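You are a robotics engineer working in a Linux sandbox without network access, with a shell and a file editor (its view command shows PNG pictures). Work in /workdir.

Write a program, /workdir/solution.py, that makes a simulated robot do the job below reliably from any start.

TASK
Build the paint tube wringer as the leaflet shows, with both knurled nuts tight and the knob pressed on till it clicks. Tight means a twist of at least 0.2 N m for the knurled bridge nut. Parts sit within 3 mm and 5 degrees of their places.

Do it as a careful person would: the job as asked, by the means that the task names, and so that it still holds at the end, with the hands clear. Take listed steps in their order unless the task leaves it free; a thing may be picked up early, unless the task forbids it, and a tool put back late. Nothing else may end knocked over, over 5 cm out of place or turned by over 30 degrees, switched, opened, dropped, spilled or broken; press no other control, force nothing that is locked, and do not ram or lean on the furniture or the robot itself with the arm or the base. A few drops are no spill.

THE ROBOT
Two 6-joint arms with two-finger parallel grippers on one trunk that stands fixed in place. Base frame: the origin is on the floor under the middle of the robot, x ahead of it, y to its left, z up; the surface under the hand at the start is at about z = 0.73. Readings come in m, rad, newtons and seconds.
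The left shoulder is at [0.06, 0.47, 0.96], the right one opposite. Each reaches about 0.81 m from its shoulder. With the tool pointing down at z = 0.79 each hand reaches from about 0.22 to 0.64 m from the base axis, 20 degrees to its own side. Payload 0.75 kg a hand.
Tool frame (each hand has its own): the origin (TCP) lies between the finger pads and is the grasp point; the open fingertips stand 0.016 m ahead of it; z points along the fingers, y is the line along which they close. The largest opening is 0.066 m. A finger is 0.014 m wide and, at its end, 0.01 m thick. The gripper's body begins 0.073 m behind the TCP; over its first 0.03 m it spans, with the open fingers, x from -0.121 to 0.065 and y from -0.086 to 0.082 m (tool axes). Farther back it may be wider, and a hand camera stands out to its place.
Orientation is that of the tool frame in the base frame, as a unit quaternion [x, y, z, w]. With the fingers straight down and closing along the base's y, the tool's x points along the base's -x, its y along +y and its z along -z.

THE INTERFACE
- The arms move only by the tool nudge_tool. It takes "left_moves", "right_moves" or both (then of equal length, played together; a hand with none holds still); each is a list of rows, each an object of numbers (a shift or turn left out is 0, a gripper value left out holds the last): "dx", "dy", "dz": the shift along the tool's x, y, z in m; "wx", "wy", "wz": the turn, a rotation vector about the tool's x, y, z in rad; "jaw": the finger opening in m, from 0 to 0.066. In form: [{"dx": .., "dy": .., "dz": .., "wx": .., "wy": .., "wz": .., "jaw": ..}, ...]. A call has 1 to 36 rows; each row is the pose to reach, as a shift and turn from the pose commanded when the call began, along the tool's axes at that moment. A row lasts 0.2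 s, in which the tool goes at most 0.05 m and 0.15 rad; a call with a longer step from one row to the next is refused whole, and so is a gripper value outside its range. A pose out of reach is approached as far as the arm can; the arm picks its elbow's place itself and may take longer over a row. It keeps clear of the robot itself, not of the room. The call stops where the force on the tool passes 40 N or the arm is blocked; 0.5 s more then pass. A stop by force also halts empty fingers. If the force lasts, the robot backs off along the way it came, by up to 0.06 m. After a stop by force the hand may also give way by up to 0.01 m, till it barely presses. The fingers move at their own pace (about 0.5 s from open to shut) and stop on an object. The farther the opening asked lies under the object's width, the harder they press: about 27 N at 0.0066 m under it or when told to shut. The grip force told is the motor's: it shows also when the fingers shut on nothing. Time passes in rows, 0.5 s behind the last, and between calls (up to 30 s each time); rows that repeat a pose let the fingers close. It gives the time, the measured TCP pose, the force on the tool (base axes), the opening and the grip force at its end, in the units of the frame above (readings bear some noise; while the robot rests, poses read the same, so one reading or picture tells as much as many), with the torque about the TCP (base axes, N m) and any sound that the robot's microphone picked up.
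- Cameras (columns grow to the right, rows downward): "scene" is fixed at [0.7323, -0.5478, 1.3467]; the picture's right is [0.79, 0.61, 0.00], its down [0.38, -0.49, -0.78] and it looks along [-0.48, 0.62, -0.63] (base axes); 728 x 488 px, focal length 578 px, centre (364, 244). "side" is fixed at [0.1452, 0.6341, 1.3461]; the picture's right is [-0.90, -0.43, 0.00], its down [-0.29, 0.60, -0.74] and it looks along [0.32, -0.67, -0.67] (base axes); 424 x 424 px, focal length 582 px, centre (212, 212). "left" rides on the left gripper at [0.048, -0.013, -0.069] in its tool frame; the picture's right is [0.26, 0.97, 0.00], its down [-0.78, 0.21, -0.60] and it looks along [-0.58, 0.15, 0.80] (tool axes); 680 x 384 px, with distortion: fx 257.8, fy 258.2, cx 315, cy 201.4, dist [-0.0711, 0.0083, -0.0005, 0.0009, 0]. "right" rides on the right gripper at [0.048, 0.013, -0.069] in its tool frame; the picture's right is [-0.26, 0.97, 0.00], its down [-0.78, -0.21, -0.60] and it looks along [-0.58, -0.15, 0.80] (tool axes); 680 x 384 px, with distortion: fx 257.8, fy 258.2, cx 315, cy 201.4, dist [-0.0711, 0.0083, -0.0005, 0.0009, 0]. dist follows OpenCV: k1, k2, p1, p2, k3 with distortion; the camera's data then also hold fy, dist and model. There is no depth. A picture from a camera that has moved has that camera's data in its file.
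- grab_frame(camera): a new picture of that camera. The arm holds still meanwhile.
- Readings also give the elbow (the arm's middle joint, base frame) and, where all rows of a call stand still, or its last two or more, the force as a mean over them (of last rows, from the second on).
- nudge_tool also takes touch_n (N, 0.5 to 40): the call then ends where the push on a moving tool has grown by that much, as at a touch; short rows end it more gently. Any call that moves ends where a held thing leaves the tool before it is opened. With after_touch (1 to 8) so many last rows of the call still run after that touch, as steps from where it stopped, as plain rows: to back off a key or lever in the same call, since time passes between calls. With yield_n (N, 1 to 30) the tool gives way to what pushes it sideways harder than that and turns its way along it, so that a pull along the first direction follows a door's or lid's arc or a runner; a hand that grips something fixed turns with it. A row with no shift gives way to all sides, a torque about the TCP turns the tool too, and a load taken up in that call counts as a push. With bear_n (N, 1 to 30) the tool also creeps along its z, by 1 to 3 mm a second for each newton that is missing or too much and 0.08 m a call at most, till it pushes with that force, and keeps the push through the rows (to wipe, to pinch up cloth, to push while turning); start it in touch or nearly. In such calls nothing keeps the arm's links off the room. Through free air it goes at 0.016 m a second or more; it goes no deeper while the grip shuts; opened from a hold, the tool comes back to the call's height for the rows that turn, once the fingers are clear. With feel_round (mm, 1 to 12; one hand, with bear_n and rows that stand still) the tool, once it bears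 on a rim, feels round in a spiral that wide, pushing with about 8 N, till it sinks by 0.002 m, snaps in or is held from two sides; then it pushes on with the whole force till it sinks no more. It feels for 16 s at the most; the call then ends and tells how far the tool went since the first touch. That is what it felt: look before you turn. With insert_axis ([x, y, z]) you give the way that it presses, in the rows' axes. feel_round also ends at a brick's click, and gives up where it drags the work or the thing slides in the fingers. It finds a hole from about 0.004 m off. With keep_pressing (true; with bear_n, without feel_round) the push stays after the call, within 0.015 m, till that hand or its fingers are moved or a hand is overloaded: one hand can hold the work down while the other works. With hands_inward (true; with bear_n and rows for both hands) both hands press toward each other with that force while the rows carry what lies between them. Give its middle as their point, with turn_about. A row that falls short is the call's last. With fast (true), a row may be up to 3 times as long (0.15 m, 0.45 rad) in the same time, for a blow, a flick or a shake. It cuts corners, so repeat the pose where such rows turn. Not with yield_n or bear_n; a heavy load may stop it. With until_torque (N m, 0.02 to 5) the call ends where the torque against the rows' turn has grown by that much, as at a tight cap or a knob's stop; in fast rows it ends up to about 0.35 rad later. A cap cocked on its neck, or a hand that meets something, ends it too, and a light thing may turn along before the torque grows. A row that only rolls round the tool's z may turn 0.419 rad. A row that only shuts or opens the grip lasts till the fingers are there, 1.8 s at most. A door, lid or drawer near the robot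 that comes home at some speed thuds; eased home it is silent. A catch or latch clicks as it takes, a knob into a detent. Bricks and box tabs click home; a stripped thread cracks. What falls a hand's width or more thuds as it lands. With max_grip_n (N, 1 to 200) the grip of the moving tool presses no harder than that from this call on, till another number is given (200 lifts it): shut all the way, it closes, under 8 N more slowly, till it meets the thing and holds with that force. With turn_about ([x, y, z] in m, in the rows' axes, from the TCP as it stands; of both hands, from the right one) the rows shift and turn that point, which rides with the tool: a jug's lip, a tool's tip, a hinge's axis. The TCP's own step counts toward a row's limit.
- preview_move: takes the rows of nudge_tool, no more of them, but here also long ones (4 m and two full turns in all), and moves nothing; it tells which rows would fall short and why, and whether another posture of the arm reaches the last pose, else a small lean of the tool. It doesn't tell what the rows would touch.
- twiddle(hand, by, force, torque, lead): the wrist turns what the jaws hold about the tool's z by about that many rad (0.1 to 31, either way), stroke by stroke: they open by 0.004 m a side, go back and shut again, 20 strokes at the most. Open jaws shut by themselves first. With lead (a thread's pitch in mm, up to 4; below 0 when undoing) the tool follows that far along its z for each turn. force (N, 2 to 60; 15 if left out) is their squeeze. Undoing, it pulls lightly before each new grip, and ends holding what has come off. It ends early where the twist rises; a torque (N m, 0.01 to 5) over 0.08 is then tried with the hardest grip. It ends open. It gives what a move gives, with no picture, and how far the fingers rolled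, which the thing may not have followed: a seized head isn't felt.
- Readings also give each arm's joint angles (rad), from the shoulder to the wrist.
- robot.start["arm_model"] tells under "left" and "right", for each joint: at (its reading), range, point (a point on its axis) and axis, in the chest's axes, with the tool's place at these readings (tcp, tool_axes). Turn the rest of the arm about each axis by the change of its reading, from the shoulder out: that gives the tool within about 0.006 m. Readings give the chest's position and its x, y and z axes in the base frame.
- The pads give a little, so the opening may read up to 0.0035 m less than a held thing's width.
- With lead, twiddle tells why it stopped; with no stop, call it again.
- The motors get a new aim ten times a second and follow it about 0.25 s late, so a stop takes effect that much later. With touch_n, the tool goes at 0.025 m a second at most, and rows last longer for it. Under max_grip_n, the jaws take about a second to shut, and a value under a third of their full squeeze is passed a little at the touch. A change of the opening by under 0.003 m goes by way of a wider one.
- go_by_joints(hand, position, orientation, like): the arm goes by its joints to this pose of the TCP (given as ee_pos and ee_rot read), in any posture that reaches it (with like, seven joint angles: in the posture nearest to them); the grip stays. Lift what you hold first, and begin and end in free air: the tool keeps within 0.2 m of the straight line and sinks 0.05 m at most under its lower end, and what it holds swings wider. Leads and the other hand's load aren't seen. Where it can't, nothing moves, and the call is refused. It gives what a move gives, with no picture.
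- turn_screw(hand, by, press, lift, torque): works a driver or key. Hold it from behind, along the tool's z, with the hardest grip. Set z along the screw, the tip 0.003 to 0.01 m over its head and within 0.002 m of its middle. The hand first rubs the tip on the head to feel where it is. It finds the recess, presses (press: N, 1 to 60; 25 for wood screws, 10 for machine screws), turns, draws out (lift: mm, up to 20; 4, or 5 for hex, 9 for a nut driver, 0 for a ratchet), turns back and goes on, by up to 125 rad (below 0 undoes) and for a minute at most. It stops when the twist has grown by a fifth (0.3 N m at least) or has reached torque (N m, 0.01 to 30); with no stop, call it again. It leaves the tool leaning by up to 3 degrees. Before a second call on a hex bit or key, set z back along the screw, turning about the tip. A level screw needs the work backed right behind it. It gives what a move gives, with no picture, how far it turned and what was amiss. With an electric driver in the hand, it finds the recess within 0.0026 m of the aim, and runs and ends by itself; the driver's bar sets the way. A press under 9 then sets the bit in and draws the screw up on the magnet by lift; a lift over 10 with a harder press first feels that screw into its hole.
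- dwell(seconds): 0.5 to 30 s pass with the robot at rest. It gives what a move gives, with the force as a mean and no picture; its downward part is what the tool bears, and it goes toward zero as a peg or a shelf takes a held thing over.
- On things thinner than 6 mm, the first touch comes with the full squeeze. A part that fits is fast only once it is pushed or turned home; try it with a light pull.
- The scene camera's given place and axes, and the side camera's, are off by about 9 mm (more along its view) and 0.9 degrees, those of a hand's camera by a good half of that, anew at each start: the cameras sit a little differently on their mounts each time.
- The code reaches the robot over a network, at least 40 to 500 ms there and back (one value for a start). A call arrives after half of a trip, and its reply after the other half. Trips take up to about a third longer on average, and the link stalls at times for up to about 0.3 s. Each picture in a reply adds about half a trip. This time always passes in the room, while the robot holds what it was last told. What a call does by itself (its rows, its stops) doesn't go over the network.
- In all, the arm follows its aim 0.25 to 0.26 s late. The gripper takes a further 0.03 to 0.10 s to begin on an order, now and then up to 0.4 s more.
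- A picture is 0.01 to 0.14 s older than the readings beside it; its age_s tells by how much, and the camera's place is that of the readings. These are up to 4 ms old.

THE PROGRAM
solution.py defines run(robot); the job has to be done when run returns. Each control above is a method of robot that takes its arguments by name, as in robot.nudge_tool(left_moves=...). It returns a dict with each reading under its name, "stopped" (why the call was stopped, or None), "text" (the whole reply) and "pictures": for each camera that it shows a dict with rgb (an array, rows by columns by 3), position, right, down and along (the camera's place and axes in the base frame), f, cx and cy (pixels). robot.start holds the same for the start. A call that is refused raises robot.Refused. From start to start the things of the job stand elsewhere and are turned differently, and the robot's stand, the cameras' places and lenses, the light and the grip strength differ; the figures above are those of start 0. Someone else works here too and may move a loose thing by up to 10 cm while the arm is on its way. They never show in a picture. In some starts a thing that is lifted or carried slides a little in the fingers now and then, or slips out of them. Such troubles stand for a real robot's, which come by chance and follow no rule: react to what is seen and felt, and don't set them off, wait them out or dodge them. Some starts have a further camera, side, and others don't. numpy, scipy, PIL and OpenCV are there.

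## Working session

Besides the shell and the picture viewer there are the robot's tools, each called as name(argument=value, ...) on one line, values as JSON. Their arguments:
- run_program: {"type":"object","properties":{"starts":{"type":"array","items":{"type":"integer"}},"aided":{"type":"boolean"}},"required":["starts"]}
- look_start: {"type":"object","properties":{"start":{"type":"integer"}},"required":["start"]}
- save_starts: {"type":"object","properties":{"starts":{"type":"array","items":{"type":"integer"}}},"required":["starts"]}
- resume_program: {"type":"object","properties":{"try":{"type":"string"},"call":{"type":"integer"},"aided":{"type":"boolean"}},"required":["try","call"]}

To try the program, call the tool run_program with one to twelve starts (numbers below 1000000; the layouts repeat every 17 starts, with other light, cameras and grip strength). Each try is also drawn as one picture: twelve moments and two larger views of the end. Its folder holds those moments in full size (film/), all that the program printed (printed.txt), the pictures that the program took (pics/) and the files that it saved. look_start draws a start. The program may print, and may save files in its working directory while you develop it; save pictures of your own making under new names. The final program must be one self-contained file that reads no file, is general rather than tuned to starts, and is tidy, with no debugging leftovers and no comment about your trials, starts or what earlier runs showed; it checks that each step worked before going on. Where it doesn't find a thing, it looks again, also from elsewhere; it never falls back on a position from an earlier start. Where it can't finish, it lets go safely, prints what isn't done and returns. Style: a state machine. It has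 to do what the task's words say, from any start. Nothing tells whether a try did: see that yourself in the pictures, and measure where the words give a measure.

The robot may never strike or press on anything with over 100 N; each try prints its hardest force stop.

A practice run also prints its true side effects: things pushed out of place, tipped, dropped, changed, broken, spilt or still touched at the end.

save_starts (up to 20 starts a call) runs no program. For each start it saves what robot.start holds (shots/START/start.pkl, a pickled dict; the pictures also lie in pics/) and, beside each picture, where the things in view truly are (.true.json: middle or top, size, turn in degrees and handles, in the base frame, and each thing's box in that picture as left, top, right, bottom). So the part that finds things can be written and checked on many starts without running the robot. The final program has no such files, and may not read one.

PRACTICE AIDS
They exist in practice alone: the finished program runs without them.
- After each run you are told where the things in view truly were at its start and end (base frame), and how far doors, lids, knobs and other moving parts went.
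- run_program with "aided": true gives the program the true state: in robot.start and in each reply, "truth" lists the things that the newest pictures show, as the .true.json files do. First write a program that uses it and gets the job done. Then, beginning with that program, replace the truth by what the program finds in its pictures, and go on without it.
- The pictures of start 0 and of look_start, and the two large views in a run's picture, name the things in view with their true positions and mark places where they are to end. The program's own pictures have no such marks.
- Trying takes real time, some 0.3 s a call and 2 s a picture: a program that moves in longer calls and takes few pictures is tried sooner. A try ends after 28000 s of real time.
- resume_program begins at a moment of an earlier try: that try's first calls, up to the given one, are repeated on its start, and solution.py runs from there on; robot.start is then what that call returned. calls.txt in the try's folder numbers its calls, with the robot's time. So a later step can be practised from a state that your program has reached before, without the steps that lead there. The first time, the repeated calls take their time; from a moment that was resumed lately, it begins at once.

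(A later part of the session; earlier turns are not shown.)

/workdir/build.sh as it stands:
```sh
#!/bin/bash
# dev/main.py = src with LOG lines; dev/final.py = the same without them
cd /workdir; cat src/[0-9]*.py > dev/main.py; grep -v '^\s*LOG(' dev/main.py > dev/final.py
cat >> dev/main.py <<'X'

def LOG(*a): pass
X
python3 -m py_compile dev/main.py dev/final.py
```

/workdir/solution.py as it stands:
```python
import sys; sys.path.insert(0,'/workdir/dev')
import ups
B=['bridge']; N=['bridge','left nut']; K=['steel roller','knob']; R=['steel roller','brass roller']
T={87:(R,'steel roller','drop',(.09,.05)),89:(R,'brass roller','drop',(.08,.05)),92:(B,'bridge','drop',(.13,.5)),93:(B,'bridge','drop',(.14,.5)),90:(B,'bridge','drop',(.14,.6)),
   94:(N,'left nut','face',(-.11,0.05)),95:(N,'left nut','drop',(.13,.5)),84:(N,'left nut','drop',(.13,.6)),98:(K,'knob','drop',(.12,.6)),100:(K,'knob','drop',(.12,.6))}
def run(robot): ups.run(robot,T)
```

```bash
cd /workdir; cat src/10_geometry.py src/30_arm.py src/40_search.py
```

```text
"""Builds the paint tube wringer: rollers, bridge, two nuts, knob.

All places are kept in the work mat's frame: the origin is the middle of the mat's top face, x points away
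from the robot, y to its left, z up. The mat's printed grid tells where a hand camera truly is; from that
each arm is calibrated, and the parts are measured by fitting their shapes to the edges in the pictures.
"""
from contextlib import suppress
from functools import cached_property, partial
from itertools import chain, product

import cv2
import numpy as np
from scipy.optimize import least_squares
from scipy.spatial import ConvexHull
from scipy.spatial.transform import Rotation

# ---------------------------------------------------------------------------------------------- geometry

EX, EY, EZ = np.eye(3)
MM = 0.001
DOWN = np.diag([-1.0, 1.0, -1.0])


class Trouble(Exception):
    """A step did not work."""


def pose(rot=None, pos=None):
    out = np.eye(4)
    if rot is not None:
        out[:3, :3] = rot
    if pos is not None:
        out[:3, 3] = pos
    return out


def turn(vector):
    return cv2.Rodrigues(np.asarray(vector, float))[0]


def turn_of(rot):
    return Rotation.from_matrix(rot).as_rotvec()


def rot_y(angle):
    c, s = np.cos(angle), np.sin(angle)
    return np.array([[c, 0, s], [0, 1, 0], [-s, 0, c]])


def rot_z(angle):
    c, s = np.cos(angle), np.sin(angle)
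    return np.array([[c, -s, 0], [s, c, 0], [0, 0, 1]])


def inverse(a):
    return pose(a[:3, :3].T, -a[:3, :3].T @ a[:3, 3])


def carry(a, points):
    return np.asarray(points, float) @ a[:3, :3].T + a[:3, 3]


def shifted(a, shift):
    return pose(a[:3, :3], a[:3, 3] + shift)


def stepped(a, step):
    """The pose shifted by step[:3] and turned about its own origin by step[3:], both in the outer axes."""
    return pose(turn(step[3:]) @ a[:3, :3], a[:3, 3] + step[:3])


def gap(a, b):
    """The step that takes pose b to pose a."""
    return np.r_[a[:3, 3] - b[:3, 3], turn_of(a[:3, :3] @ b[:3, :3].T)]


def norm(v, axis=-1):
    return np.linalg.norm(v, axis=axis)


def unit(v):
    v = np.asarray(v, float)
    return v / (norm(v)[..., None] + 1e-12)


def sideways(vectors, axis):
    return vectors - (vectors @ axis)[..., None] * axis


def angle_between(a, b):
    return np.arccos(np.clip(unit(a) @ unit(b), -1, 1))


def swing(a, b):
    """The least rotation that takes direction a to direction b."""
    return turn(unit(np.cross(a, b)) * angle_between(a, b))


def nearest_rotation(matrix):
    u, _, vt = np.linalg.svd(matrix)
    return u @ vt


def yaw_of(a):
    return np.arctan2(a[1, 0], a[0, 0])


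def wrap(angle):
    return (angle + np.pi) % (2 * np.pi) - np.pi


# ---------------------------------------------------------------------------------------------- arms

UPPER_ARM, ELBOW_OFFSET, FOREARM, HAND = 0.3059, 0.1959, 0.300, 0.1998
REACH, EASY_REACH = 0.592, 0.58
OPEN = 0.066
MOST_TRIM = np.array([0, 0, 0, 0.04, 0.025, 0.05])
ROW_KEYS = ("dx", "dy", "dz", "wx", "wy", "wz")


def forward(shoulder, q):
    """Tool pose for the angles of waist, shoulder, elbow, forearm roll, wrist bend and wrist roll."""
    waist = rot_z(q[0])
    forearm = waist @ rot_y(q[1] + q[2])
    tool = forearm @ rot_z(q[3]) @ rot_y(q[4]) @ rot_z(q[5])
    upper = waist @ rot_y(q[1] + ELBOW_OFFSET)[:, 2]
    return pose(tool, shoulder + upper * UPPER_ARM + forearm[:, 2] * FOREARM + tool[:, 2] * HAND)


def backward(shoulder, tool):
    """The joint angles for a tool pose, with the elbow up."""
    wrist = tool[:3, 3] - tool[:3, 2] * HAND - shoulder
    span = np.clip(norm(wrist), 0.05, UPPER_ARM + FOREARM - 1e-6)
    waist, slope = np.arctan2(wrist[1], wrist[0]), np.arctan2(np.hypot(wrist[0], wrist[1]), wrist[2])
    upper = slope - np.arccos((UPPER_ARM ** 2 + span ** 2 - FOREARM ** 2) / (2 * UPPER_ARM * span)) - ELBOW_OFFSET
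    fore = slope + np.arccos((FOREARM ** 2 + span ** 2 - UPPER_ARM ** 2) / (2 * FOREARM * span))
    rest = (rot_z(waist) @ rot_y(fore)).T @ tool[:3, :3]
    return np.array([waist, upper, fore - upper, np.arctan2(rest[1, 2], rest[0, 2]),
                     np.arccos(np.clip(rest[2, 2], -1, 1)), np.arctan2(rest[2, 1], -rest[2, 0])])


class Calibration:
    """Turns an arm's read joint angles into its true pose: joint zeros, the arm's foot, the camera's mount."""

    SPREAD = np.r_[0.02, 0.01, 0.01, 0.05, 0.04, 0.06, 0.03, 0.03, 0.005, 0.005, 0.005, 0.03, [0.006] * 3, [0.007] * 3]

    def __init__(self, shoulder, base, mount):
        self.shoulder, self.base_guess, self.mount_guess = shoulder, base, mount
        self.sightings = []
        self._set(np.zeros(18))

    def _set(self, values):
        self.values, self.zeros = values, values[:6]
        self.base = stepped(self.base_guess, values[6:12])
        self.mount = stepped(self.mount_guess, values[12:])

    def tool(self, q):
        return self.base @ forward(self.shoulder, q + self.zeros)

    def joints(self, tool):
        return backward(self.shoulder, inverse(self.base) @ tool) - self.zeros

    def add(self, q, view):
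        lever = np.eye(6)
        lever[:3, 3:] = np.cross(np.eye(3), view.place[:3, 2] * 0.085).T
        spread = lever @ np.linalg.inv(view.information) @ lever.T + np.diag(np.r_[[0.25 * MM] * 3, [0.0008] * 3] ** 2)
        self.sightings.append((q, view.place, np.linalg.cholesky(np.linalg.inv(spread)).T @ lever))

        def errors(values):
            self._set(values)
            misses = [weight @ gap(place, self.tool(q) @ self.mount) for q, place, weight in self.sightings]
            return np.concatenate(misses + [values / self.SPREAD])

        self._set(least_squares(errors, self.values, x_scale=self.SPREAD, loss="soft_l1", f_scale=3, max_nfev=8).x)


class Friction:
    """How far each joint trails its command: a sag, and a dead band against the way it moves."""

    def __init__(self):
        self.state = np.c_[[0, -18, -9, 0, 0, 0], [5.5, 14, 5.5, 2.5, 3, 3.5]] * 1e-3
        self.spread = np.array([np.diag([5e-3, 2.5e-3]) ** 2] * 6)

    def lag(self, ways):
        return self.state[:, 0] + ways * self.state[:, 1]

    def unsettle(self, amount):
        self.spread += np.diag([amount, amount / 3]) ** 2

    def learn(self, ways, lags, noise):
        for j in np.nonzero(np.abs(ways) > 0.9)[0]:
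            row = np.array([1, ways[j]])
            gain = self.spread[j] @ row / (row @ self.spread[j] @ row + noise ** 2)
            self.state[j] += gain * np.clip(lags[j] - row @ self.state[j], -0.012, 0.012)
            self.spread[j] -= np.outer(gain, row @ self.spread[j])
        self.state[:, 1] = np.clip(self.state[:, 1], 0.001, 0.03)


class Arm:
    """One arm with its camera. Poses given to it and taken from it are true ones, in the mat's frame."""

    def __init__(self, robot, side, mat, sounds):
        start = robot.start
        self.robot, self.side = robot, side
        self.outward = 1 if side == "left" else -1
        self.shoulder = np.array(start["chest position"]) + start["arm_model"][side]["point"][1]
        self.sounds = sounds
        self.note(start)
        self.command = self.read
        self.model = Calibration(self.shoulder, inverse(mat), inverse(self.read) @ View(start["pictures"][side]).read)
        self.friction = Friction()
        self.ways, self.trim = np.zeros((2, 6))
        self.aim = self.q
        self.touch_up = np.eye(4)
        self.mat_colours = []

    def note(self, reply):
        self.read = pose(Rotation.from_quat(reply[self.side + "_ee_rot"]).as_matrix(), reply[self.side + "_ee_pos"])
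        self.q = backward(self.shoulder, self.read)
        self.opening = reply[self.side + "_gripper_width"]
        self.force = np.array(reply.get(self.side + "_mean force", reply[self.side + "_contact_force"]))
        self.torque = np.array(reply[self.side + "_ft_torque"])
        self.sounds += [line for line in reply.get("text", "").splitlines() if line.startswith("heard")]
        self.reply = reply
        return reply

    @property
    def tool(self):
        return self.touch_up @ self.model.tool(self.q)

    @property
    def root(self):
        return carry(self.model.base, self.shoulder)

    def joints(self, tool):
        return self.model.joints(inverse(self.touch_up) @ tool)

    def stretch(self, tool):
        return norm(tool[:3, 3] - tool[:3, 2] * HAND - self.root)

    def reaches(self, tool, limit=REACH, least_bend=0.3):
        if not 0.25 < self.stretch(tool) < limit:
            return False
        q = self.joints(tool)
        return q[1] < 1.195 and abs(q[3]) < 2.0 and least_bend < q[4] < 2.1 and abs(q[5]) < 2.95

    def pulled_in(self, tool):
        """The pose, moved toward the shoulder as far as it is out of reach."""
        while self.stretch(tool) > REACH + 0.008:
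            tool = shifted(tool, unit(self.root - tool[:3, 3] + tool[:3, 2] * HAND) * MM)
        return tool

    def way_through(self, goals):
        """The tool's poses on the way, and whether the wrist stays clear of its straight position."""
        route = np.array(self.route(self.q, goals, 0.012))
        smooth = route[:, 4].min() > min(0.25, self.q[4] - 0.02) and np.abs(route[:, 3]).max() < 2.3
        return [self.touch_up @ self.model.tool(q) for q in route], smooth

    def look(self, learn=False):
        """A picture from the hand camera, with the camera's true place."""
        view = View(self.robot.grab_frame(camera=self.side)["pictures"][self.side])
        view.fingers = finger_mask(view, self.model.mount, self.opening)
        guess = self.model.tool(self.q) @ self.model.mount
        fit = GridFit(view)
        if len(self.model.sightings) < 6 or not fit.run(guess, blind=False):
            fit.run(guess, blind=True)
            if len(self.model.sightings) >= 6 and norm(gap(view.place, guess)[:3]) > 8 * MM:
                view.place, view.located = guess, False
        if view.located and learn:
            self.model.add(self.q, view)
        elif view.located:
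            self.touch_up = view.place @ inverse(guess)
        else:
            view.place = self.touch_up @ guess
        view.tool = view.place @ inverse(self.model.mount)
        if learn or not self.mat_colours:
            green = view.green()
            self.mat_colours.append(np.median(view.soft[green], 0) if green.any() else [70, 90, 80])
        view.mat_colour = np.median(self.mat_colours, 0)
        return view

    def _route(self, start, goal, speed):
        """Joint angles along a straight line of the tool; the wrist roll goes the way its range allows."""
        a, b = forward(self.shoulder, start), forward(self.shoulder, goal)
        tip = turn_of(swing(a[:3, 2], b[:3, 2]))
        spin = abs(goal[5] - start[5]) + abs(goal[0] - start[0]) + abs(goal[3] - start[3]) + norm(tip)
        count = max(norm(b[:3, 3] - a[:3, 3]) / speed, spin / min(0.12, speed * 8))
        shares = np.arange(1, int(count) + 2) / (int(count) + 1)
        if count > 4:
            shares = np.r_[shares[0] / 3, shares[:-1], 1 - shares[0] / 3, 1 - shares[0] / 9, 1]
        route = []
        for share in shares:
            q = backward(self.shoulder, pose(turn(tip * share) @ a[:3, :3], a[:3, 3] + share * (b - a)[:3, 3]))
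            q[5] = start[5] + share * (goal[5] - start[5])
            route.append(q)
        return route

    def route(self, start, goals, speed):
        route = [start]
        for goal in goals:
            route += self._route(route[-1], self.joints(goal), speed)
        return route

    def _send(self, commands):
        """Plays commanded poses, split where a step or a call would be too long."""
        poses, last = [], self.command
        for command in commands:
            step = gap(command, last)
            parts = int(max(norm(step[:3]) / 0.048, norm(step[3:]) / 0.145)) + 1
            poses += [stepped(last, step * (k + 1) / parts) for k in range(parts)]
            last = command
        while poses:
            batch, poses = poses[:36], poses[36:]
            local = [inverse(self.command) @ p for p in batch]
            rows = [dict(zip(ROW_KEYS, np.r_[p[:3, 3], turn_of(p[:3, :3])].tolist())) for p in local]
            reply = self.note(self.robot.nudge_tool(**{self.side + "_moves": rows}))
            if reply["stopped"] or "short by" in reply["text"]:
                self.command, self.aim = self.read, self.q
                raise Trouble(f"{reply['stopped'] or 'a pose was out of reach'}")
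            self.command = batch[-1]

    def follow(self, route, wait=1):
        """Plays joint angles, each joint led by its friction. The first row is where the arm is meant to be now."""
        commands, held = [], route[0].copy()
        for q in route[1:]:
            moving = np.abs(q - held) > 0.0006
            self.ways = np.where(moving, np.sign(q - held), self.ways)
            held = np.where(moving, q, held)
            commands.append(forward(self.shoulder, q + self.trim + self.friction.lag(self.ways)))
        self.aim = route[-1]
        self.friction.unsettle(0.0008 + 0.006 * min(np.abs(route[-1] - route[0])[:5].max(), 0.6))
        self._send(commands + commands[-1:] * wait)

    def move(self, *goals, speed=0.03, free=True, wait=1):
        """Goes straight from goal to goal. Not free: the tool may touch something, so nothing is learnt from its lag."""
        route = self.route(self.q if free else self.aim, goals, speed)
        self.trim = self.trim * (not free)
        self.follow(route, wait)
        if free:
            lags = backward(self.shoulder, self.command) - self.q
            self.friction.learn(self.ways, lags, 0.0015 + 0.12 * min(speed, np.abs(route[-1] - route[0]).max() / 3))

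    def swing_round(self, tools, first, last, wait=1):
        """Carries the tool through some of these closely spaced poses; joints that hardly take part rest in the middle of their play."""
        route = np.array([self.joints(tool) for tool in tools])
        still = np.ptp(route, axis=0) < 0.005
        route[:, still], self.ways[still] = route[:, still].mean(0), 0
        self.follow(route[first:last + 1], wait)

    def bend(self, points, misses, axis):
        """Shifts points that ride with the tool across an axis by the wrist alone, whose joints stick least."""
        now = carry(self.model.tool(self.q), points)
        slopes = np.array([(carry(self.model.tool(self.q + 1e-4 * e), points) - now) / 1e-4 for e in np.eye(6)[3:]])
        slopes = sideways(slopes, axis).reshape(3, -1)
        step = np.r_[0, 0, 0, np.linalg.solve(slopes @ slopes.T + 1e-4 * np.eye(3), slopes @ misses.ravel())]
        trim = np.clip(self.trim + step, -MOST_TRIM, MOST_TRIM)
        command = forward(self.shoulder, backward(self.shoulder, self.command) + trim - self.trim)
        self.trim = trim
        self._send([command] * 2)

    def wiggle(self, radius):
        """Circles the fingers twice by the wrist, to free a part that rests on an edge."""
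        middle, commands = backward(self.shoulder, self.command), []
        for angle, share in zip(np.arange(20) * np.pi / 4, np.interp(np.arange(20), (-1, 4, 14, 18), (0, 1, 1, 0))):
            roll, bend = share * radius / HAND * np.array([np.sin(angle) / np.sin(self.q[4]), np.cos(angle)])
            commands.append(forward(self.shoulder, middle + [0, 0, 0, roll, bend, -roll * np.cos(self.q[4])]))
        self._send(commands)

    def settle(self, goal, points, axis, within, along=np.inf, tries=6):
        """Corrects the pose till points that ride with the tool are where the goal puts them, across and along an axis."""
        for left in range(tries, -1, -1):
            misses = carry(goal, points) - carry(self.tool, points)
            level, aside = abs(misses.mean(0) @ axis) < along, norm(sideways(misses, axis)).max()
            LOG("  settle", misses.mean(0) * 1e3, aside * 1e3)
            if level and aside < within:
                return True
            if left and level and (aside < 3 * MM or along == np.inf):
                self.bend(points, sideways(misses, axis), axis)
            elif left:
                self.move(goal, speed=0.008)
        return False

    def relax(self):
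        """Takes away what push the arm has on the thing that it holds or touches."""
        self.ways, self.trim = np.zeros((2, 6))
        self.follow([self.q] * 2)

    def set_jaws(self, opening):
        self.note(self.robot.nudge_tool(**{self.side + "_moves": [{"jaw": float(opening)}] * 3}))

    def reset_command(self, goal=None):
        """Goes by the joints to a pose in free air, so that the commanded pose is known exactly again."""
        self.aim = self.q if goal is None else self.joints(goal)
        self.command = forward(self.shoulder, self.aim + self.friction.lag(0))
        self.ways, self.trim = np.zeros((2, 6))
        self.note(self.robot.go_by_joints(hand=self.side, position=self.command[:3, 3].tolist(),
                                          orientation=Rotation.from_matrix(self.command[:3, :3]).as_quat().tolist(),
                                          like=self.reply[self.side + "_joint angles"]))


# ---------------------------------------------------------------------------------------------- finding parts

FLAT = np.array([4 * MM, 4 * MM, 1e-6, 1e-6, 1e-6, 0.05])
LOOSE = np.array([6 * MM, 6 * MM, 5 * MM, 0.25, 0.25, 0.25])
SEARCH_CELL = 0.003
SEARCH_AREA = np.stack(np.meshgrid(np.arange(-0.2, 0.19, SEARCH_CELL), np.arange(-0.43, 0.4, SEARCH_CELL), [0.008], indexing="ij"), -1)[:, :, 0]
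LEDGES = np.array([80, 15, 40, 62]) * MM


def floor_at(points):
    return np.where((np.abs(np.asarray(points)[..., :2]) < MAT_HALF).all(-1), 0.0, TABLE)


def in_sight(view, points, others):
    seen = view.shows(points)
    for shape, place in others:
        seen[seen] = ~shape.hides(place, view.place[:3, 3], points[seen])
    return seen


def cover(kind, place, views, others):
    """The share of the part's place that has the part's colour."""
    points = carry(place, kind.inside)
    seen = [hit for view in views for hit in view.tinted(kind.tint, points)[in_sight(view, points, others)]]
    return np.mean(seen) if len(seen) > 3 else 0.0


def best_views(views, spot, others, count):
    """The views that show this spot best."""
    points = spot + np.r_[ring(0.015, 0.0, 8), [[0, 0, 0.005]]]
    worth = np.array([in_sight(view, points, others).mean() ** 2 / norm(view.place[:3, 3] - spot) for view in views])
    return [views[i] for i in np.argsort(-worth)[:count] if worth[i] > 0]


def colour_map(tint, views, others, level):
    """Over the table: the share of the views that see this colour there, just above a level."""
    points = SEARCH_AREA.reshape(-1, 3) + level * EZ
    votes, looks = np.zeros((2, len(points)), np.float32)
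    for view in views:
        seen = unit(view.place[:3, 3] - points)[:, 2] > 0.4
        seen[seen] = in_sight(view, points[seen], others)
        votes[seen] += view.tinted(tint, points[seen])
        looks += seen
    return ((votes + 0.1) / (looks + 0.3)).reshape(SEARCH_AREA.shape[:2])


def guesses(kind, views, others, count, level):
    """For each patch of the part's colour and about its size, the ways the part might lie there."""
    share, matches = colour_map(kind.tint, views, others, level), []
    half = int(kind.shape.radius / SEARCH_CELL) + 5
    for rot in kind.rests:
        outline = ((kind.shape.bodies[0] - kind.centre) @ rot.T)[:, 1::-1] / SEARCH_CELL + half
        inside = cv2.fillConvexPoly(np.zeros((2 * half + 1,) * 2, np.float32), cv2.convexHull(outline.round().astype(np.int32)), 1)
        around = grow(inside, 9) - inside
        matches.append(cv2.filter2D(share, -1, inside / inside.sum() - around / around.sum()))
    matches = np.array(matches)
    best = matches.max(0)
    peaks = np.argwhere((best >= cv2.dilate(best, np.ones((11, 11)))) & (best > 0.1))
    for i, j in sorted(peaks, key=lambda peak: -best[tuple(peak)])[:count]:
        near = np.s_[max(i - 3, 0):i + 4, max(j - 3, 0):j + 4]
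        spots = [(match[near].max(), SEARCH_AREA[near].reshape(-1, 3)[match[near].argmax()]) for match in matches]
        yield [kind.lying(rot, spot, level or floor_at(spot)) for rot, (match, spot) in zip(kind.rests, spots) if match > 0.65 * best[i, j]]


def rate(kind, guess, views, others, spread, spans, least_cover=0.0):
    """The fitted pose, and from 0 to 1 how well edges and colour agree with it."""
    place, score = fit(kind.shape, guess, views, spread, others, spans)
    corners = carry(place, kind.shape.corners)
    sunk = max(0.0, (floor_at(corners) - corners[:, 2]).max() - 2 * MM)
    return place, score * np.sqrt(max(least_cover, cover(kind, place, views, others))) - 30 * sunk


def identify(kind, starts, views, others):
    """The pose that best explains the pictures, from these first guesses. A plain way of lying is preferred."""
    views = best_views(views, carry(starts[0], kind.centre), others, 7)
    spread = FLAT * 2 if kind.stands else LOOSE

    def top(found):
        return sorted(found, key=lambda item: -item[1])

    tries = top(rate(kind, start, views[:3], others, spread, (12, 8, 5)) for start in starts)
    place, score = top(rate(kind, place, views, others, spread, (8, 5, 3)) for place, _ in tries[:4])[0]
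    if kind.twin is not None:
        place, score = top(rate(kind, place @ flip, views, others, spread, (4, 3)) for flip in (np.eye(4), kind.twin))[0]
    spot = carry(place, kind.centre)
    for upright in kind.uprights(place):
        if angle_between(place[:3, :3] @ upright, EZ) < 0.25:
            rest = kind.lying(swing(place[:3, :3] @ upright, EZ) @ place[:3, :3], spot, floor_at(spot))
            rest, rest_score = rate(kind, rest, views, others, FLAT, (4, 3))
            if rest_score > 0.88 * score:
                return kind.squared(rest), max(score, rest_score)
    return kind.squared(place), score


def sighted(kind, place, views, others):
    """From 0 to 1: whether the pictures show the place as well as two full views would."""
    return min(1.0, sum(in_sight(view, carry(place, kind.inside), others).mean() for view in views) / 2)


def search(kind, views, others, count, hints, possible):
    """Up to count possible poses of parts of this kind, with their scores, the surest first.
    It tries the hinted poses, then the table, then the frame's ledges."""
    found = []
    levels, least = ([0.0], 0.17) if kind.stands else ([0.0, *LEDGES], 0.25)
    for starts in chain(hints, *(guesses(kind, views, others, 2 if level else count + 3, level) for level in levels)):
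        place, score = identify(kind, starts, views, others)
        found = sorted(found + [(place, score * sighted(kind, place, views, others))], key=lambda item: -item[1])
        LOG("  candidates", *[x for item in found[:3] for x in item])
        found = [(place, score) for k, (place, score) in enumerate(found)
                 if score > least and possible(place) and all(norm(place[:3, 3] - better[:3, 3]) > 0.015 for better, _ in found[:k])]
        if sum(score > 0.5 for _, score in found) >= count:
            break
    return found[:count]
```

```bash
cd /workdir; cat src/20_camera.py src/25_shapes.py src/27_parts.py
```

```text
# ---------------------------------------------------------------------------------------------- pictures

MAT_HALF = np.array([0.17, 0.26])
MAT_HEIGHT = 0.738
TABLE = -0.008
PITCH = 0.02
GRID_X = np.arange(-0.15, 0.151, PITCH)
GRID_Y = np.arange(-0.24, 0.241, PITCH)
GRID = np.array([[[x, y, 0], [0, PITCH, 0]] for x in GRID_X for y in GRID_Y[:-1]]
                + [[[x, y, 0], [PITCH, 0, 0]] for x in GRID_X[:-1] for y in GRID_Y])


def sample(image, pixels):
    """The image's values at these pixel places; zero outside it."""
    flat = pixels.reshape(-1, 2).astype(np.float32)
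    count = len(flat)
    flat = np.concatenate([flat, np.zeros((256 - count % 256, 2), np.float32)]).reshape(-1, 256, 2)
    out = cv2.remap(image, flat, None, cv2.INTER_LINEAR, borderMode=cv2.BORDER_CONSTANT)
    return out.reshape((-1,) + image.shape[2:])[:count].reshape(pixels.shape[:-1] + image.shape[2:])


def shrink(mask, size):
    return cv2.erode(mask.astype(np.uint8), np.ones((size, size), np.uint8)) > 0


def grow(mask, size):
    return cv2.dilate(mask.astype(np.uint8), np.ones((size, size), np.uint8)) > 0


class View:
    """One picture, its lens and the place of its camera."""

    def __init__(self, picture):
        self.rgb = np.asarray(picture["rgb"])
        self.focal = np.array([picture["f"], picture.get("fy", picture["f"])], float)
        self.centre = np.array([picture["cx"], picture["cy"]], float)
        self.dist = np.array(picture.get("dist", [0] * 5), float)
        axes = np.c_[picture["right"], picture["down"], picture["along"]]
        self.read = pose(nearest_rotation(axes), picture["position"])
        self.place = self.read
        self.height, self.width = self.rgb.shape[:2]
        self.located = False
        self.tool = None
        self.fingers = np.zeros((self.height, self.width), bool)
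        self.mat_colour = None

    @cached_property
    def soft(self):
        return cv2.GaussianBlur(self.rgb.astype(np.float32), (0, 0), 0.7)

    def green(self):
        r, g, b = np.moveaxis(self.soft, 2, 0)
        total = r + g + b + 12
        return (g - r > 0.035 * total) & (g - b > 0.005 * total)

    def pale(self):
        """Pixels much brighter than the mat and of little colour, as the table's are."""
        rgb, green = self.soft, self.green()
        level = np.median(rgb[green].sum(1)) if green.any() else 200
        return (rgb.sum(2) > 1.5 * level) & (rgb[..., 0] < 1.45 * rgb[..., 2]) & ~green

    def tinted(self, tint, points):
        """Which of the points look like this material. The mat's colour is the white balance."""
        colours = sample(self.soft, self.project(points))
        r, g, b = np.moveaxis(np.log((colours + 4) / (self.mat_colour + 4)), -1, 0)
        light, warm, yellow = (r + g + b) / 3, r - g, g - b
        plain = (warm > 0.12) & (warm < 0.45) & (yellow < 0.15)
        glare = plain & (light > 0.85) & (warm < 0.265) | (colours[..., :2].min(-1) > 243)
        return {"red": (warm > 0.65) & (yellow < 0.25),
                "gold": (warm > 0.12) & (yellow > 0.15) & (yellow > warm - 0.2),
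                "black": plain & (light < 0.42) & (yellow < warm - 0.27),
                "cream": plain & (light > 0.45) & (yellow > warm - 0.305) | glare,
                "grey": plain & (light > 0.1)}[tint]

    def _distort(self, x, y):
        k1, k2, p1, p2, k3 = self.dist
        r2 = np.minimum(x * x + y * y, 6)
        gain = 1 + r2 * (k1 + r2 * (k2 + r2 * k3))
        return gain, 2 * p1 * x * y + p2 * (r2 + 2 * x * x), p1 * (r2 + 2 * y * y) + 2 * p2 * x * y

    def project(self, points, place=None):
        place = self.place if place is None else place
        local = (np.asarray(points, float) - place[:3, 3]) @ place[:3, :3]
        depth = np.maximum(local[..., 2], 1e-4)
        x, y = local[..., 0] / depth, local[..., 1] / depth
        gain, dx, dy = self._distort(x, y)
        return np.stack([x * gain + dx, y * gain + dy], -1) * self.focal + self.centre

    def rays(self, pixels):
        """Directions in the camera's axes."""
        seen = (np.asarray(pixels, float) - self.centre) / self.focal
        x, y = seen[..., 0], seen[..., 1]
        for _ in range(8):
            gain, dx, dy = self._distort(x, y)
            x, y = (seen[..., 0] - dx) / gain, (seen[..., 1] - dy) / gain
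        return np.stack([x, y, np.ones_like(x)], -1)

    def on_plane(self, pixels, height):
        way = self.rays(pixels) @ self.place[:3, :3].T
        return self.place[:3, 3] + way * ((height - self.place[2, 3]) / np.minimum(way[..., 2], -1e-3))[..., None]

    def shows(self, points, margin=2):
        """Which of the points lie in the picture, clear of the hand's own fingers."""
        points = np.asarray(points, float)
        ahead = unit(points - self.place[:3, 3]) @ self.place[:3, 2] > 0.4
        u, v = np.moveaxis(self.project(points), -1, 0)
        inside = ahead & (u >= margin) & (v >= margin) & (u < self.width - 1 - margin) & (v < self.height - 1 - margin)
        return inside & ~self.fingers[np.where(inside, v, 0).round().astype(int), np.where(inside, u, 0).round().astype(int)]


class GridFit:
    """Finds where a camera truly is from the mat's printed grid."""

    def __init__(self, view):
        self.view = view
        self.mat = view.green()
        self.inner = shrink(self.mat, 3).astype(np.float32)
        self.light = np.log(view.rgb.astype(np.float32).sum(2) + 20)

    def run(self, guess, blind):
        """Sets the view's place; blind means that the guess may be degrees and centimetres off."""
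        view = self.view
        view.place = guess
        if blind:
            view.located = self._lock() and self._refine((4, 2)) and self._choose_cell(guess) and self._refine((2, 2))
        else:
            view.located = self._refine((4, 2, 2))
            miss = gap(view.place, guess)
            view.located = view.located and norm(miss[:3]) < 7 * MM and norm(miss[3:]) < 0.03
        if not view.located:
            view.place = guess
        return view.located

    def _lines(self, span):
        """Model points on the grid, where each was seen, and the direction across its line."""
        view = self.view
        points = GRID[:, 0, None] + GRID[:, 1, None] * np.linspace(0.12, 0.88, 13)[None, :, None]
        points = points[view.shows(points[:, 6])]
        pixels = view.project(points)
        along = pixels[:, -1] - pixels[:, 0]
        across = unit(along[:, ::-1] * [-1, 1])
        beside = points[:, 6] + unit(points[:, -1] - points[:, 0])[:, [1, 0, 2]] * PITCH
        spacing = np.abs(((view.project(beside) - pixels[:, 6]) * across).sum(1))
        use = (sample(self.inner, pixels[:, 6]) > 0.9) & (norm(along) > 5) & (spacing > 7)
        points, pixels, across, spacing = points[use, 6], pixels[use], across[use], spacing[use]
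        if len(points) == 0:
            return points, pixels[:, 6], across
        steps = np.arange(-span - 3, span + 3.01, 0.5)
        probe = pixels[:, :, None] + steps[None, None, :, None] * across[:, None, None]
        light, on_mat = sample(self.light, probe), sample(self.inner, probe) > 0.99
        light = cv2.GaussianBlur(light.reshape(-1, len(steps)), (7, 1), 1.2).reshape(light.shape)
        rise, fall = light[..., 5:-5] - light[..., :-10], light[..., 5:-5] - light[..., 10:]
        valid = on_mat[..., 5:-5] & on_mat[..., :-10] & on_mat[..., 10:]
        steps, count = steps[5:-5], valid.sum(1)
        ridge = (np.clip(np.minimum(rise, fall) / 2 + (rise + fall) / 4, -0.15, 0.15) * valid).sum(1)
        ridge = ridge / np.maximum(count, 1) * (count >= 7) * (np.abs(steps) < spacing[:, None] / 2)
        rows, top = np.arange(len(ridge)), ridge[:, 1:-1].argmax(1) + 1
        a, b, c = ridge[rows, top - 1], ridge[rows, top], ridge[rows, top + 1]
        offset = steps[top] + 0.25 * (a - c) / np.minimum(a - 2 * b + c, -1e-9)
        good = (b > 0.008) & (b >= a) & (b >= c) & (a > 0) & (c > 0)
        return points[good], (pixels[:, 6] + offset[:, None] * across)[good], across[good]

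    def _refine(self, spans):
        view, start = self.view, self.view.place
        trust = 1 / np.r_[[0.01] * 3, [0.05] * 3] ** 2
        for span in spans:
            points, seen, across = self._lines(span)
            if len(points) < 30:
                return False
            scale = span / 3 if span > 2 else 0.35

            def errors(place):
                return ((view.project(points, place) - seen) * across).sum(1)

            for _ in range(3):
                error = errors(view.place)
                slope = np.stack([(errors(stepped(view.place, e * 1e-5)) - error) / 1e-5 for e in np.eye(6)], 1)
                weight = 1 / (scale ** 2 + error ** 2)
                normal = slope.T @ (slope * weight[:, None]) + np.diag(trust)
                pull = slope.T @ (weight * error) + gap(view.place, start) * trust
                view.place = stepped(view.place, -np.linalg.solve(normal, pull))
        view.information = normal
        close = np.abs(errors(view.place)) < 0.5
        return close.sum() >= 30 and close.mean() > 0.8

    def _ridges(self):
        """Rays through bright line pixels on the mat, and the normals of the planes that hold those lines."""
        view = self.view
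        ridge = cv2.GaussianBlur(self.light, (0, 0), 0.9) - cv2.GaussianBlur(self.light, (0, 0), 2.2)
        ridge = np.clip(ridge * shrink(self.mat, 7), -0.03, 0.03)
        du, dv = cv2.Sobel(ridge, -1, 1, 0), cv2.Sobel(ridge, -1, 0, 1)
        uu, uv, vv = (cv2.GaussianBlur(k, (0, 0), 3) for k in (du * du, du * dv, dv * dv))
        v, u = np.nonzero((np.hypot(uu - vv, 2 * uv) > 0.55 * (uu + vv)) & (ridge > 0.004))
        every = max(1, len(u) // 4000)
        u, v = u[::every], v[::every]
        slant = np.arctan2(2 * uv[v, u], uu[v, u] - vv[v, u]) / 2
        rays = view.rays(np.c_[u, v])
        return unit(rays), unit(np.cross(rays, view.rays(np.c_[u - np.sin(slant), v + np.cos(slant)])))

    def _lock(self):
        """The camera's axes from the lines' directions, its height from their spacing, its place within a cell."""
        view = self.view
        rays, normals = self._ridges()
        if len(rays) < 100:
            return False
        rot = view.place[:3, :3]
        for scale in (0.1, 0.1, 0.05, 0.05, 0.03, 0.03, 0.02, 0.02):
            turned = normals @ rot.T
            family = (np.abs(turned[:, 1]) < np.abs(turned[:, 0])).astype(int)
            error, slope = (turned * np.eye(3)[family]).sum(1), np.cross(turned, np.eye(3)[family])
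            weight = 1 / (1 + (error / scale) ** 2) ** 2
            normal = slope.T @ (slope * weight[:, None]) + 1e-3 * np.eye(3)
            rot = turn(-np.linalg.solve(normal, slope.T @ (weight * error))) @ rot
        use = np.abs(error) < 0.15
        rays, family = rays[use] @ rot.T, family[use]
        if min((family == 0).sum(), (family == 1).sum()) < 20:
            return False
        x_axis, y_axis = (self._vanishing(rays[family == k], k) for k in (0, 1))
        fix = nearest_rotation(np.array([x_axis, y_axis, np.cross(x_axis, y_axis)]))
        rays = rays @ fix.T
        steep = rays[:, 2] < -0.55
        rays, family = rays[steep], family[steep]
        if min((family == 0).sum(), (family == 1).sum()) < 20:
            return False
        heights = view.place[2, 3] + np.arange(-0.03, 0.03, 0.0005)
        spread = np.where(family == 1, rays[:, 0], rays[:, 1]) / -rays[:, 2]
        waves = np.exp(2j * np.pi * np.outer(heights, spread) / PITCH)
        waves = np.c_[waves[:, family == 1].mean(1), waves[:, family == 0].mean(1)]
        best = np.abs(waves).sum(1).argmax()
        xy = np.array([GRID_X[0], GRID_Y[0]]) - np.angle(waves[best]) * PITCH / (2 * np.pi)
        xy += PITCH * np.round((view.place[:2, 3] - xy) / PITCH)
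        view.place = pose(fix @ rot, [*xy, heights[best]])
        return True

    @staticmethod
    def _vanishing(rays, k):
        """The direction near axis k about which the rays bunch most sharply into lines."""
        rays, best = rays[::max(1, len(rays) // 700)], np.zeros(2)
        for side, rise, width in ((0.005, 0.008, 0.003), (0.001, 0.0016, 0.002)):
            tries = best + np.array([[i * side, j * rise] for i in range(-5, 6) for j in range(-10, 11)])
            angles = np.arctan2(rays[:, 1 - k] - tries[:, :1] * rays[:, k], tries[:, 1:] * rays[:, k] - rays[:, 2])
            size = int(np.pi / width) + 1
            bins = np.clip((angles + np.pi / 2) / width, 0, size - 1).astype(int) + size * np.arange(len(tries))[:, None]
            counts = np.bincount(bins.ravel(), minlength=size * len(tries)).reshape(len(tries), size)
            best = tries[((counts[:, 1:] + counts[:, :-1]) ** 2).sum(1).argmax()]
        axis = np.zeros(3)
        axis[k], axis[1 - k], axis[2] = 1, best[0], best[1]
        return unit(axis)

    def _choose_cell(self, guess):
        """The grid repeats; the mat's outline tells by how many whole cells the place is off."""
        view = self.view
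        cells = np.stack(np.meshgrid(np.arange(-0.24, 0.241, PITCH), np.arange(-0.33, 0.331, PITCH), [0.0]), -1)
        cells = cells.reshape(-1, 3)
        points = cells[:, None] + np.array([[i, j, 0] for i in (-5, 0, 5) for j in (-5, 0, 5)]) * MM
        votes = sample(self.inner - 0.4 * view.pale().astype(np.float32), view.project(points))
        votes = (votes * view.shows(points)).mean(1)
        shifts = PITCH * np.array([[i, j, 0] for i in range(-3, 4) for j in range(-3, 4)])
        scores = np.array([votes[(np.abs(cells + s)[:, :2] < MAT_HALF).all(1)].sum()
                           - (norm(view.place[:3, 3] + s - guess[:3, 3]) / 0.025) ** 2 / 2 for s in shifts])
        view.place = shifted(view.place, shifts[scores.argmax()])
        return np.diff(np.sort(scores))[-1] > 1.5


def mat_in(views):
    """How well the mat shows in these views, and its pose in the robot's base frame, to a centimetre or two."""
    step = 0.005
    xs, ys = np.arange(0.0, 0.9, step), np.arange(-0.7, 0.7, step)
    best = (-np.inf, None)
    marks = [view.green().astype(np.float32) - 0.5 * view.pale().astype(np.float32) for view in views]
    for yaw in np.radians(np.arange(-30, 31, 2)):
        points = np.stack(np.meshgrid(xs, ys, [MAT_HEIGHT], indexing="ij"), -1)[:, :, 0] @ rot_z(yaw).T
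        votes = sum(sample(mark, view.project(points)) * view.shows(points) for mark, view in zip(marks, views))
        size = tuple(int(n) | 1 for n in np.round(2 * MAT_HALF[::-1] / step))
        score = cv2.blur(votes.astype(np.float32), size, borderType=cv2.BORDER_CONSTANT)
        if score.max() > best[0]:
            best = (score.max(), pose(rot_z(yaw), points[score >= 0.998 * score.max()].mean(0)))
    return best


def find_mat(robot):
    pictures = robot.start["pictures"]
    for _ in range(3):
        score, mat = mat_in([View(picture) for picture in pictures.values()])
        if score > 0.15:
            return mat
        pictures = {camera: robot.grab_frame(camera=camera)["pictures"][camera] for camera in pictures}
    raise Trouble("the work mat is not in view")


# ---------------------------------------------------------------------------------------------- shapes

def block(xs, ys, zs):
    return np.array([[x, y, z] for x in xs for y in ys for z in zs], float)


def ring(radius, height, sides=24, at=(0, 0)):
    angles = np.arange(sides) * 2 * np.pi / sides
    return np.c_[at[0] + radius * np.cos(angles), at[1] + radius * np.sin(angles), np.full(sides, height)]


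def rod(*rings, sides=24, at=(0, 0)):
    """A round body along z from (radius, height) pairs."""
    return np.concatenate([ring(radius, height, sides, at) for radius, height in rings])


def prism(outline, ys):
    return np.array([[x, y, z] for x, z in outline for y in ys], float)


PAD = block((-7, 7), (0, 10), (0, 16)) * MM
FINGER = [(16, -1.5, 8.5, 0, 2.5), (0, -8, 12.5, 1, 9.5), (-20, -16, 19.5, 2.2, 18.5), (-42, -27, 29, 3.5, 26),
          (-52, -27, 29, 4, 28), (-73, -22, 23, 5, 28)]


def finger(opening, side):
    """A finger's cross-sections in the tool's frame, from its tip back."""
    return np.array([[[x, side * (y + opening / MM / 2), z] for x, y in ((a, c), (b, c), (b, d), (a, d))]
                     for z, a, b, c, d in FINGER]) * MM


def finger_mask(view, mount, opening):
    mask = np.zeros((view.height, view.width), np.uint8)
    for side in (-1, 1):
        sections = finger(opening, side)
        for near, far in zip(sections, sections[1:]):
            points = np.linspace(near, far, 8).reshape(-1, 3)
            points = points[unit(points - mount[:3, 3]) @ mount[:3, 2] > 0.2]
            if len(points) > 2:
                cv2.fillConvexPoly(mask, cv2.convexHull(view.project(points, mount).round().astype(np.int32)), 1)
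    return grow(mask, 5)


class Shape:
    """A rigid thing as a union of convex bodies (corner points in mm), with points along its edges."""

    def __init__(self, bodies, holes=(), step=2.0):
        self.bodies = [np.asarray(body, float) * MM for body in bodies]
        self.planes, rows = [], []
        for body in self.bodies:
            hull = ConvexHull(body)
            self.planes.append(np.unique(hull.equations.round(6), axis=0))
            for i, j in ((i, j) for i, beside in enumerate(hull.neighbors) for j in beside if i < j):
                one, other = hull.equations[[i, j], :3]
                if one @ other < 0.9995:
                    a, b = body[np.intersect1d(hull.simplices[i], hull.simplices[j])]
                    count = max(1, round(norm(b - a) / MM / step))
                    rows += [[a + (b - a) * (k + 0.5) / count, unit(b - a), one, other] for k in range(count)]
        sharp = [one @ other < 0.8 for _, _, one, other in rows]
        for points, facing in holes:
            tangents = unit(np.roll(points, -1, 0) - np.roll(points, 1, 0))
            rows += [[point * MM, tangent, facing, facing] for point, tangent in zip(points, tangents)]
            sharp += [True] * len(points)
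        self.points, self.tangents, self.one, self.other = np.moveaxis(np.array(rows), 1, 0)
        self.sharp = np.array(sharp)
        self.corners = np.concatenate(self.bodies)
        self.middle = (self.corners.min(0) + self.corners.max(0)) / 2
        self.radius = norm(self.corners - self.middle).max()

    def hides(self, place, eye, points):
        """Which of the points lie behind this thing, as seen from the eye."""
        eye, points = carry(inverse(place), eye), carry(inverse(place), points)
        hidden = np.zeros(len(points), bool)
        near = np.nonzero(norm(np.cross(unit(points - eye), self.middle - eye)) < self.radius)[0]
        for planes in self.planes if len(near) else ():
            start, rate = planes[:, :3] @ eye + planes[:, 3] + 0.15 * MM, (points[near] - eye) @ planes[:, :3].T
            cut = -start / np.where(np.abs(rate) < 1e-12, 1e-12, rate)
            hidden[near] |= np.where(rate < 0, cut, 0).max(1).clip(0) < np.where(rate >= 0, cut, 1).min(1).clip(max=1)
        return hidden

    def edges(self, place, view, others=()):
        """The edge points that the view shows, their directions, and which of them belong to the outline."""
        eye = view.place[:3, 3]
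        sight = carry(inverse(place), eye) - self.points
        one, other = (sight * self.one).sum(1) > 0, (sight * self.other).sum(1) > 0
        index = np.nonzero((one != other) | (one & self.sharp))[0]
        index = index[view.shows(carry(place, self.points[index]), 6)]
        for shape, where in [(self, place), *others]:
            index = index[~shape.hides(where, eye, carry(place, self.points[index]))]
        return carry(place, self.points[index]), self.tangents[index] @ place[:3, :3].T, (one != other)[index]


COLOUR_MIX = np.array([[1, 1, 1], [2.5, -2.5, 0], [1, 1, -2]]).T / 3
CLEAR_EDGE = 0.06


def edge_peaks(view, points, tangents, span):
    """For each model point: its pixel, the direction across its edge, and the colour steps along that line."""
    pixels = view.project(points)
    along = unit(view.project(points + 0.1 * MM * tangents) - pixels)
    across = along[:, ::-1] * [-1, 1]
    steps = np.arange(-span - 1, span + 1.01, 0.5)
    probe = pixels[:, None, None] + steps[:, None, None] * across[:, None, None] + np.c_[[-1.2, 0, 1.2]] * along[:, None, None]
    colours = sample(view.soft, probe).mean(2)
    change = norm((colours[:, 2:] - colours[:, :-2]) @ COLOUR_MIX) / (colours.mean((1, 2))[:, None] + 25)
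    a, b, c = change[:, :-2], change[:, 1:-1], change[:, 2:]
    offsets = steps[2:-2] + 0.25 * np.clip((a - c) / np.minimum(a - 2 * b + c, -1e-9), -1, 1)
    strength = np.where((b > a) & (b >= c), b ** 2 / (b ** 2 + CLEAR_EDGE ** 2), 0)
    return pixels, across, offsets, strength * (0.5 + 0.5 * b / (change.max(1, keepdims=True) + 1e-9))


def fit(shape, guess, views, spread, others=(), spans=(8, 4, 3)):
    """Moves the shape onto the pictures' edges. The spread (six deviations in the outer axes, or their
    covariance) tells how far from the guess it may be. Gives the pose and a score from 0 to 1."""
    spread = np.asarray(spread, float)
    trust = np.linalg.inv(np.diag(spread ** 2) if spread.ndim == 1 else spread)
    place, score = guess, 0.0
    for span in spans:
        slopes, offsets, strengths = [], [], []
        for view in views:
            points, tangents, _ = shape.edges(place, view, others)
            if len(points):
                pixels, across, offset, strength = edge_peaks(view, points, tangents, span)
                slope = np.stack([((view.project(points + 1e-5 * e) - pixels) * across).sum(1) for e in np.eye(3)], 1) / 1e-5
                slopes.append(np.c_[slope, np.cross(points - place[:3, 3], slope)])
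                offsets.append(offset)
                strengths.append(strength)
        if sum(map(len, slopes)) < 12:
            return place, 0.0
        slope, offset, strength = map(np.concatenate, (slopes, offsets, strengths))
        step, away = np.zeros(6), gap(place, guess)
        for width in np.geomspace(span / 2.5, max(0.6, span / 7), 7):
            miss = offset - (slope @ step)[:, None]
            belief = strength * np.exp(-(miss / width) ** 2 / 2)
            belief /= belief.sum(1, keepdims=True) + 0.15
            weight = 0.5 / max(1, width) ** 2
            step += np.linalg.solve(weight * slope.T @ (slope * belief.sum(1)[:, None]) + trust,
                                    weight * slope.T @ (belief * miss).sum(1) - trust @ (away + step))
        place = stepped(place, step)
        score = (strength * np.exp(-(offset - (slope @ step)[:, None]) ** 2 / 2)).max(1).mean()
    return place, score


def best_of(fits):
    return max(fits, key=lambda found: found[1])


# ---------------------------------------------------------------------------------------------- the kit

SLOT_X, STUD_X, STUD_Y, STUD_TOP, CHEEK_TOP = 20.0, 37.0, 40.0, 93.3, 74.0
BRIDGE_THICK = 9.0
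SHAFT_END = 67.6
ALONG_SHAFT = turn([np.pi / 2, 0, 0])


def frame_shape():
    bodies = [block((-55, 59.6), (-57.8, 57.8), (5, 15)), block((-49.3, -20.6), (-25.3, 25.3), (15, 19.5)),
              prism([(-9.7, 15), (52, 15), (46, CHEEK_TOP), (2, CHEEK_TOP)], (46, 49.7))]
    for side in (-1, 1):
        faces = (34.2 * side, 46 * side)
        bodies += [prism([(-9.7, 15), (15.7, 15), (15.7, 69), (13.8, CHEEK_TOP), (2, CHEEK_TOP)], faces),
                   prism([(52, 15), (24.3, 15), (24.3, 69), (26.2, CHEEK_TOP), (46, CHEEK_TOP)], faces),
                   block((14, 26), faces, (15, 33.7)),
                   rod((2.7, CHEEK_TOP), (2.7, STUD_TOP - 1), (1.8, STUD_TOP), sides=12, at=(STUD_X, STUD_Y * side))]
    return Shape(bodies, step=3)


def roller_shape(long_end):
    return Shape([rod((10.8, -32.5), (10.8, 32.5)), rod((3, -44.3), (3.8, -43.3), (3.8, long_end - 1), (3, long_end), sides=12)])


FRAME = frame_shape()
STEEL, BRASS = roller_shape(SHAFT_END), roller_shape(44.3)
BRIDGE = Shape([block((-23, 23), (-51.9, 51.9), (0, BRIDGE_THICK))] + [block((-10, -4), (y - 4, y + 4), (-8, 0)) for y in (-40, 40)],
               [(ring(3.2, z, 12, (10, y)), way * EZ) for y in (-STUD_Y, STUD_Y) for z, way in ((BRIDGE_THICK, 1), (0, -1))])
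NUT = Shape([rod((13.2, 4), (13.85, 4.8), (13.85, 13.2), (13.2, 14), sides=32), rod((6.5, 0), (6.5, 4), sides=16)],
            [(ring(3.2, 14, 12), EZ), (ring(3.2, 0, 12), -EZ)])
KNOB = Shape([rod((18.8, 8), (18.8, 19.8), (16, 23), sides=36), rod((9.5, 0), (9.5, 8), sides=20)], [(ring(4, 0, 10), -EZ)])


FIXTURES = Shape([block((x - 15, x + 15), (y - 5, y + 5), (0, 19)) for x in (-60, 40) for y in (134, 216)]
                 + [block((46, 88), (y - 5, y + 5), (0, 9)) for y in (-145, -195)] + [rod((4, 0), (4, 12), sides=8, at=(-105, -165))], step=20)
ROBOT_FRONT = 0.185
ROBOT_SLAB = Shape([block((-300, 179), (-700, 700), (770, 836))], step=500)


def spread_about(place, deviations, origin):
    """The covariance at an origin, in the outer axes, of deviations along and about the axes of a place."""
    lever = np.kron(np.eye(2), place[:3, :3])
    lever[:3, 3:] = np.cross(place[:3, :3].T, origin - place[:3, 3]).T
    return lever @ np.diag(np.asarray(deviations) ** 2) @ lever.T
```

```bash
cd /workdir; cp solution.py dev/solution_ups_last.py; ./build.sh; cp dev/final.py solution.py; grep -c LOG solution.py; python3 -c "import solution"
```

```text
0
```

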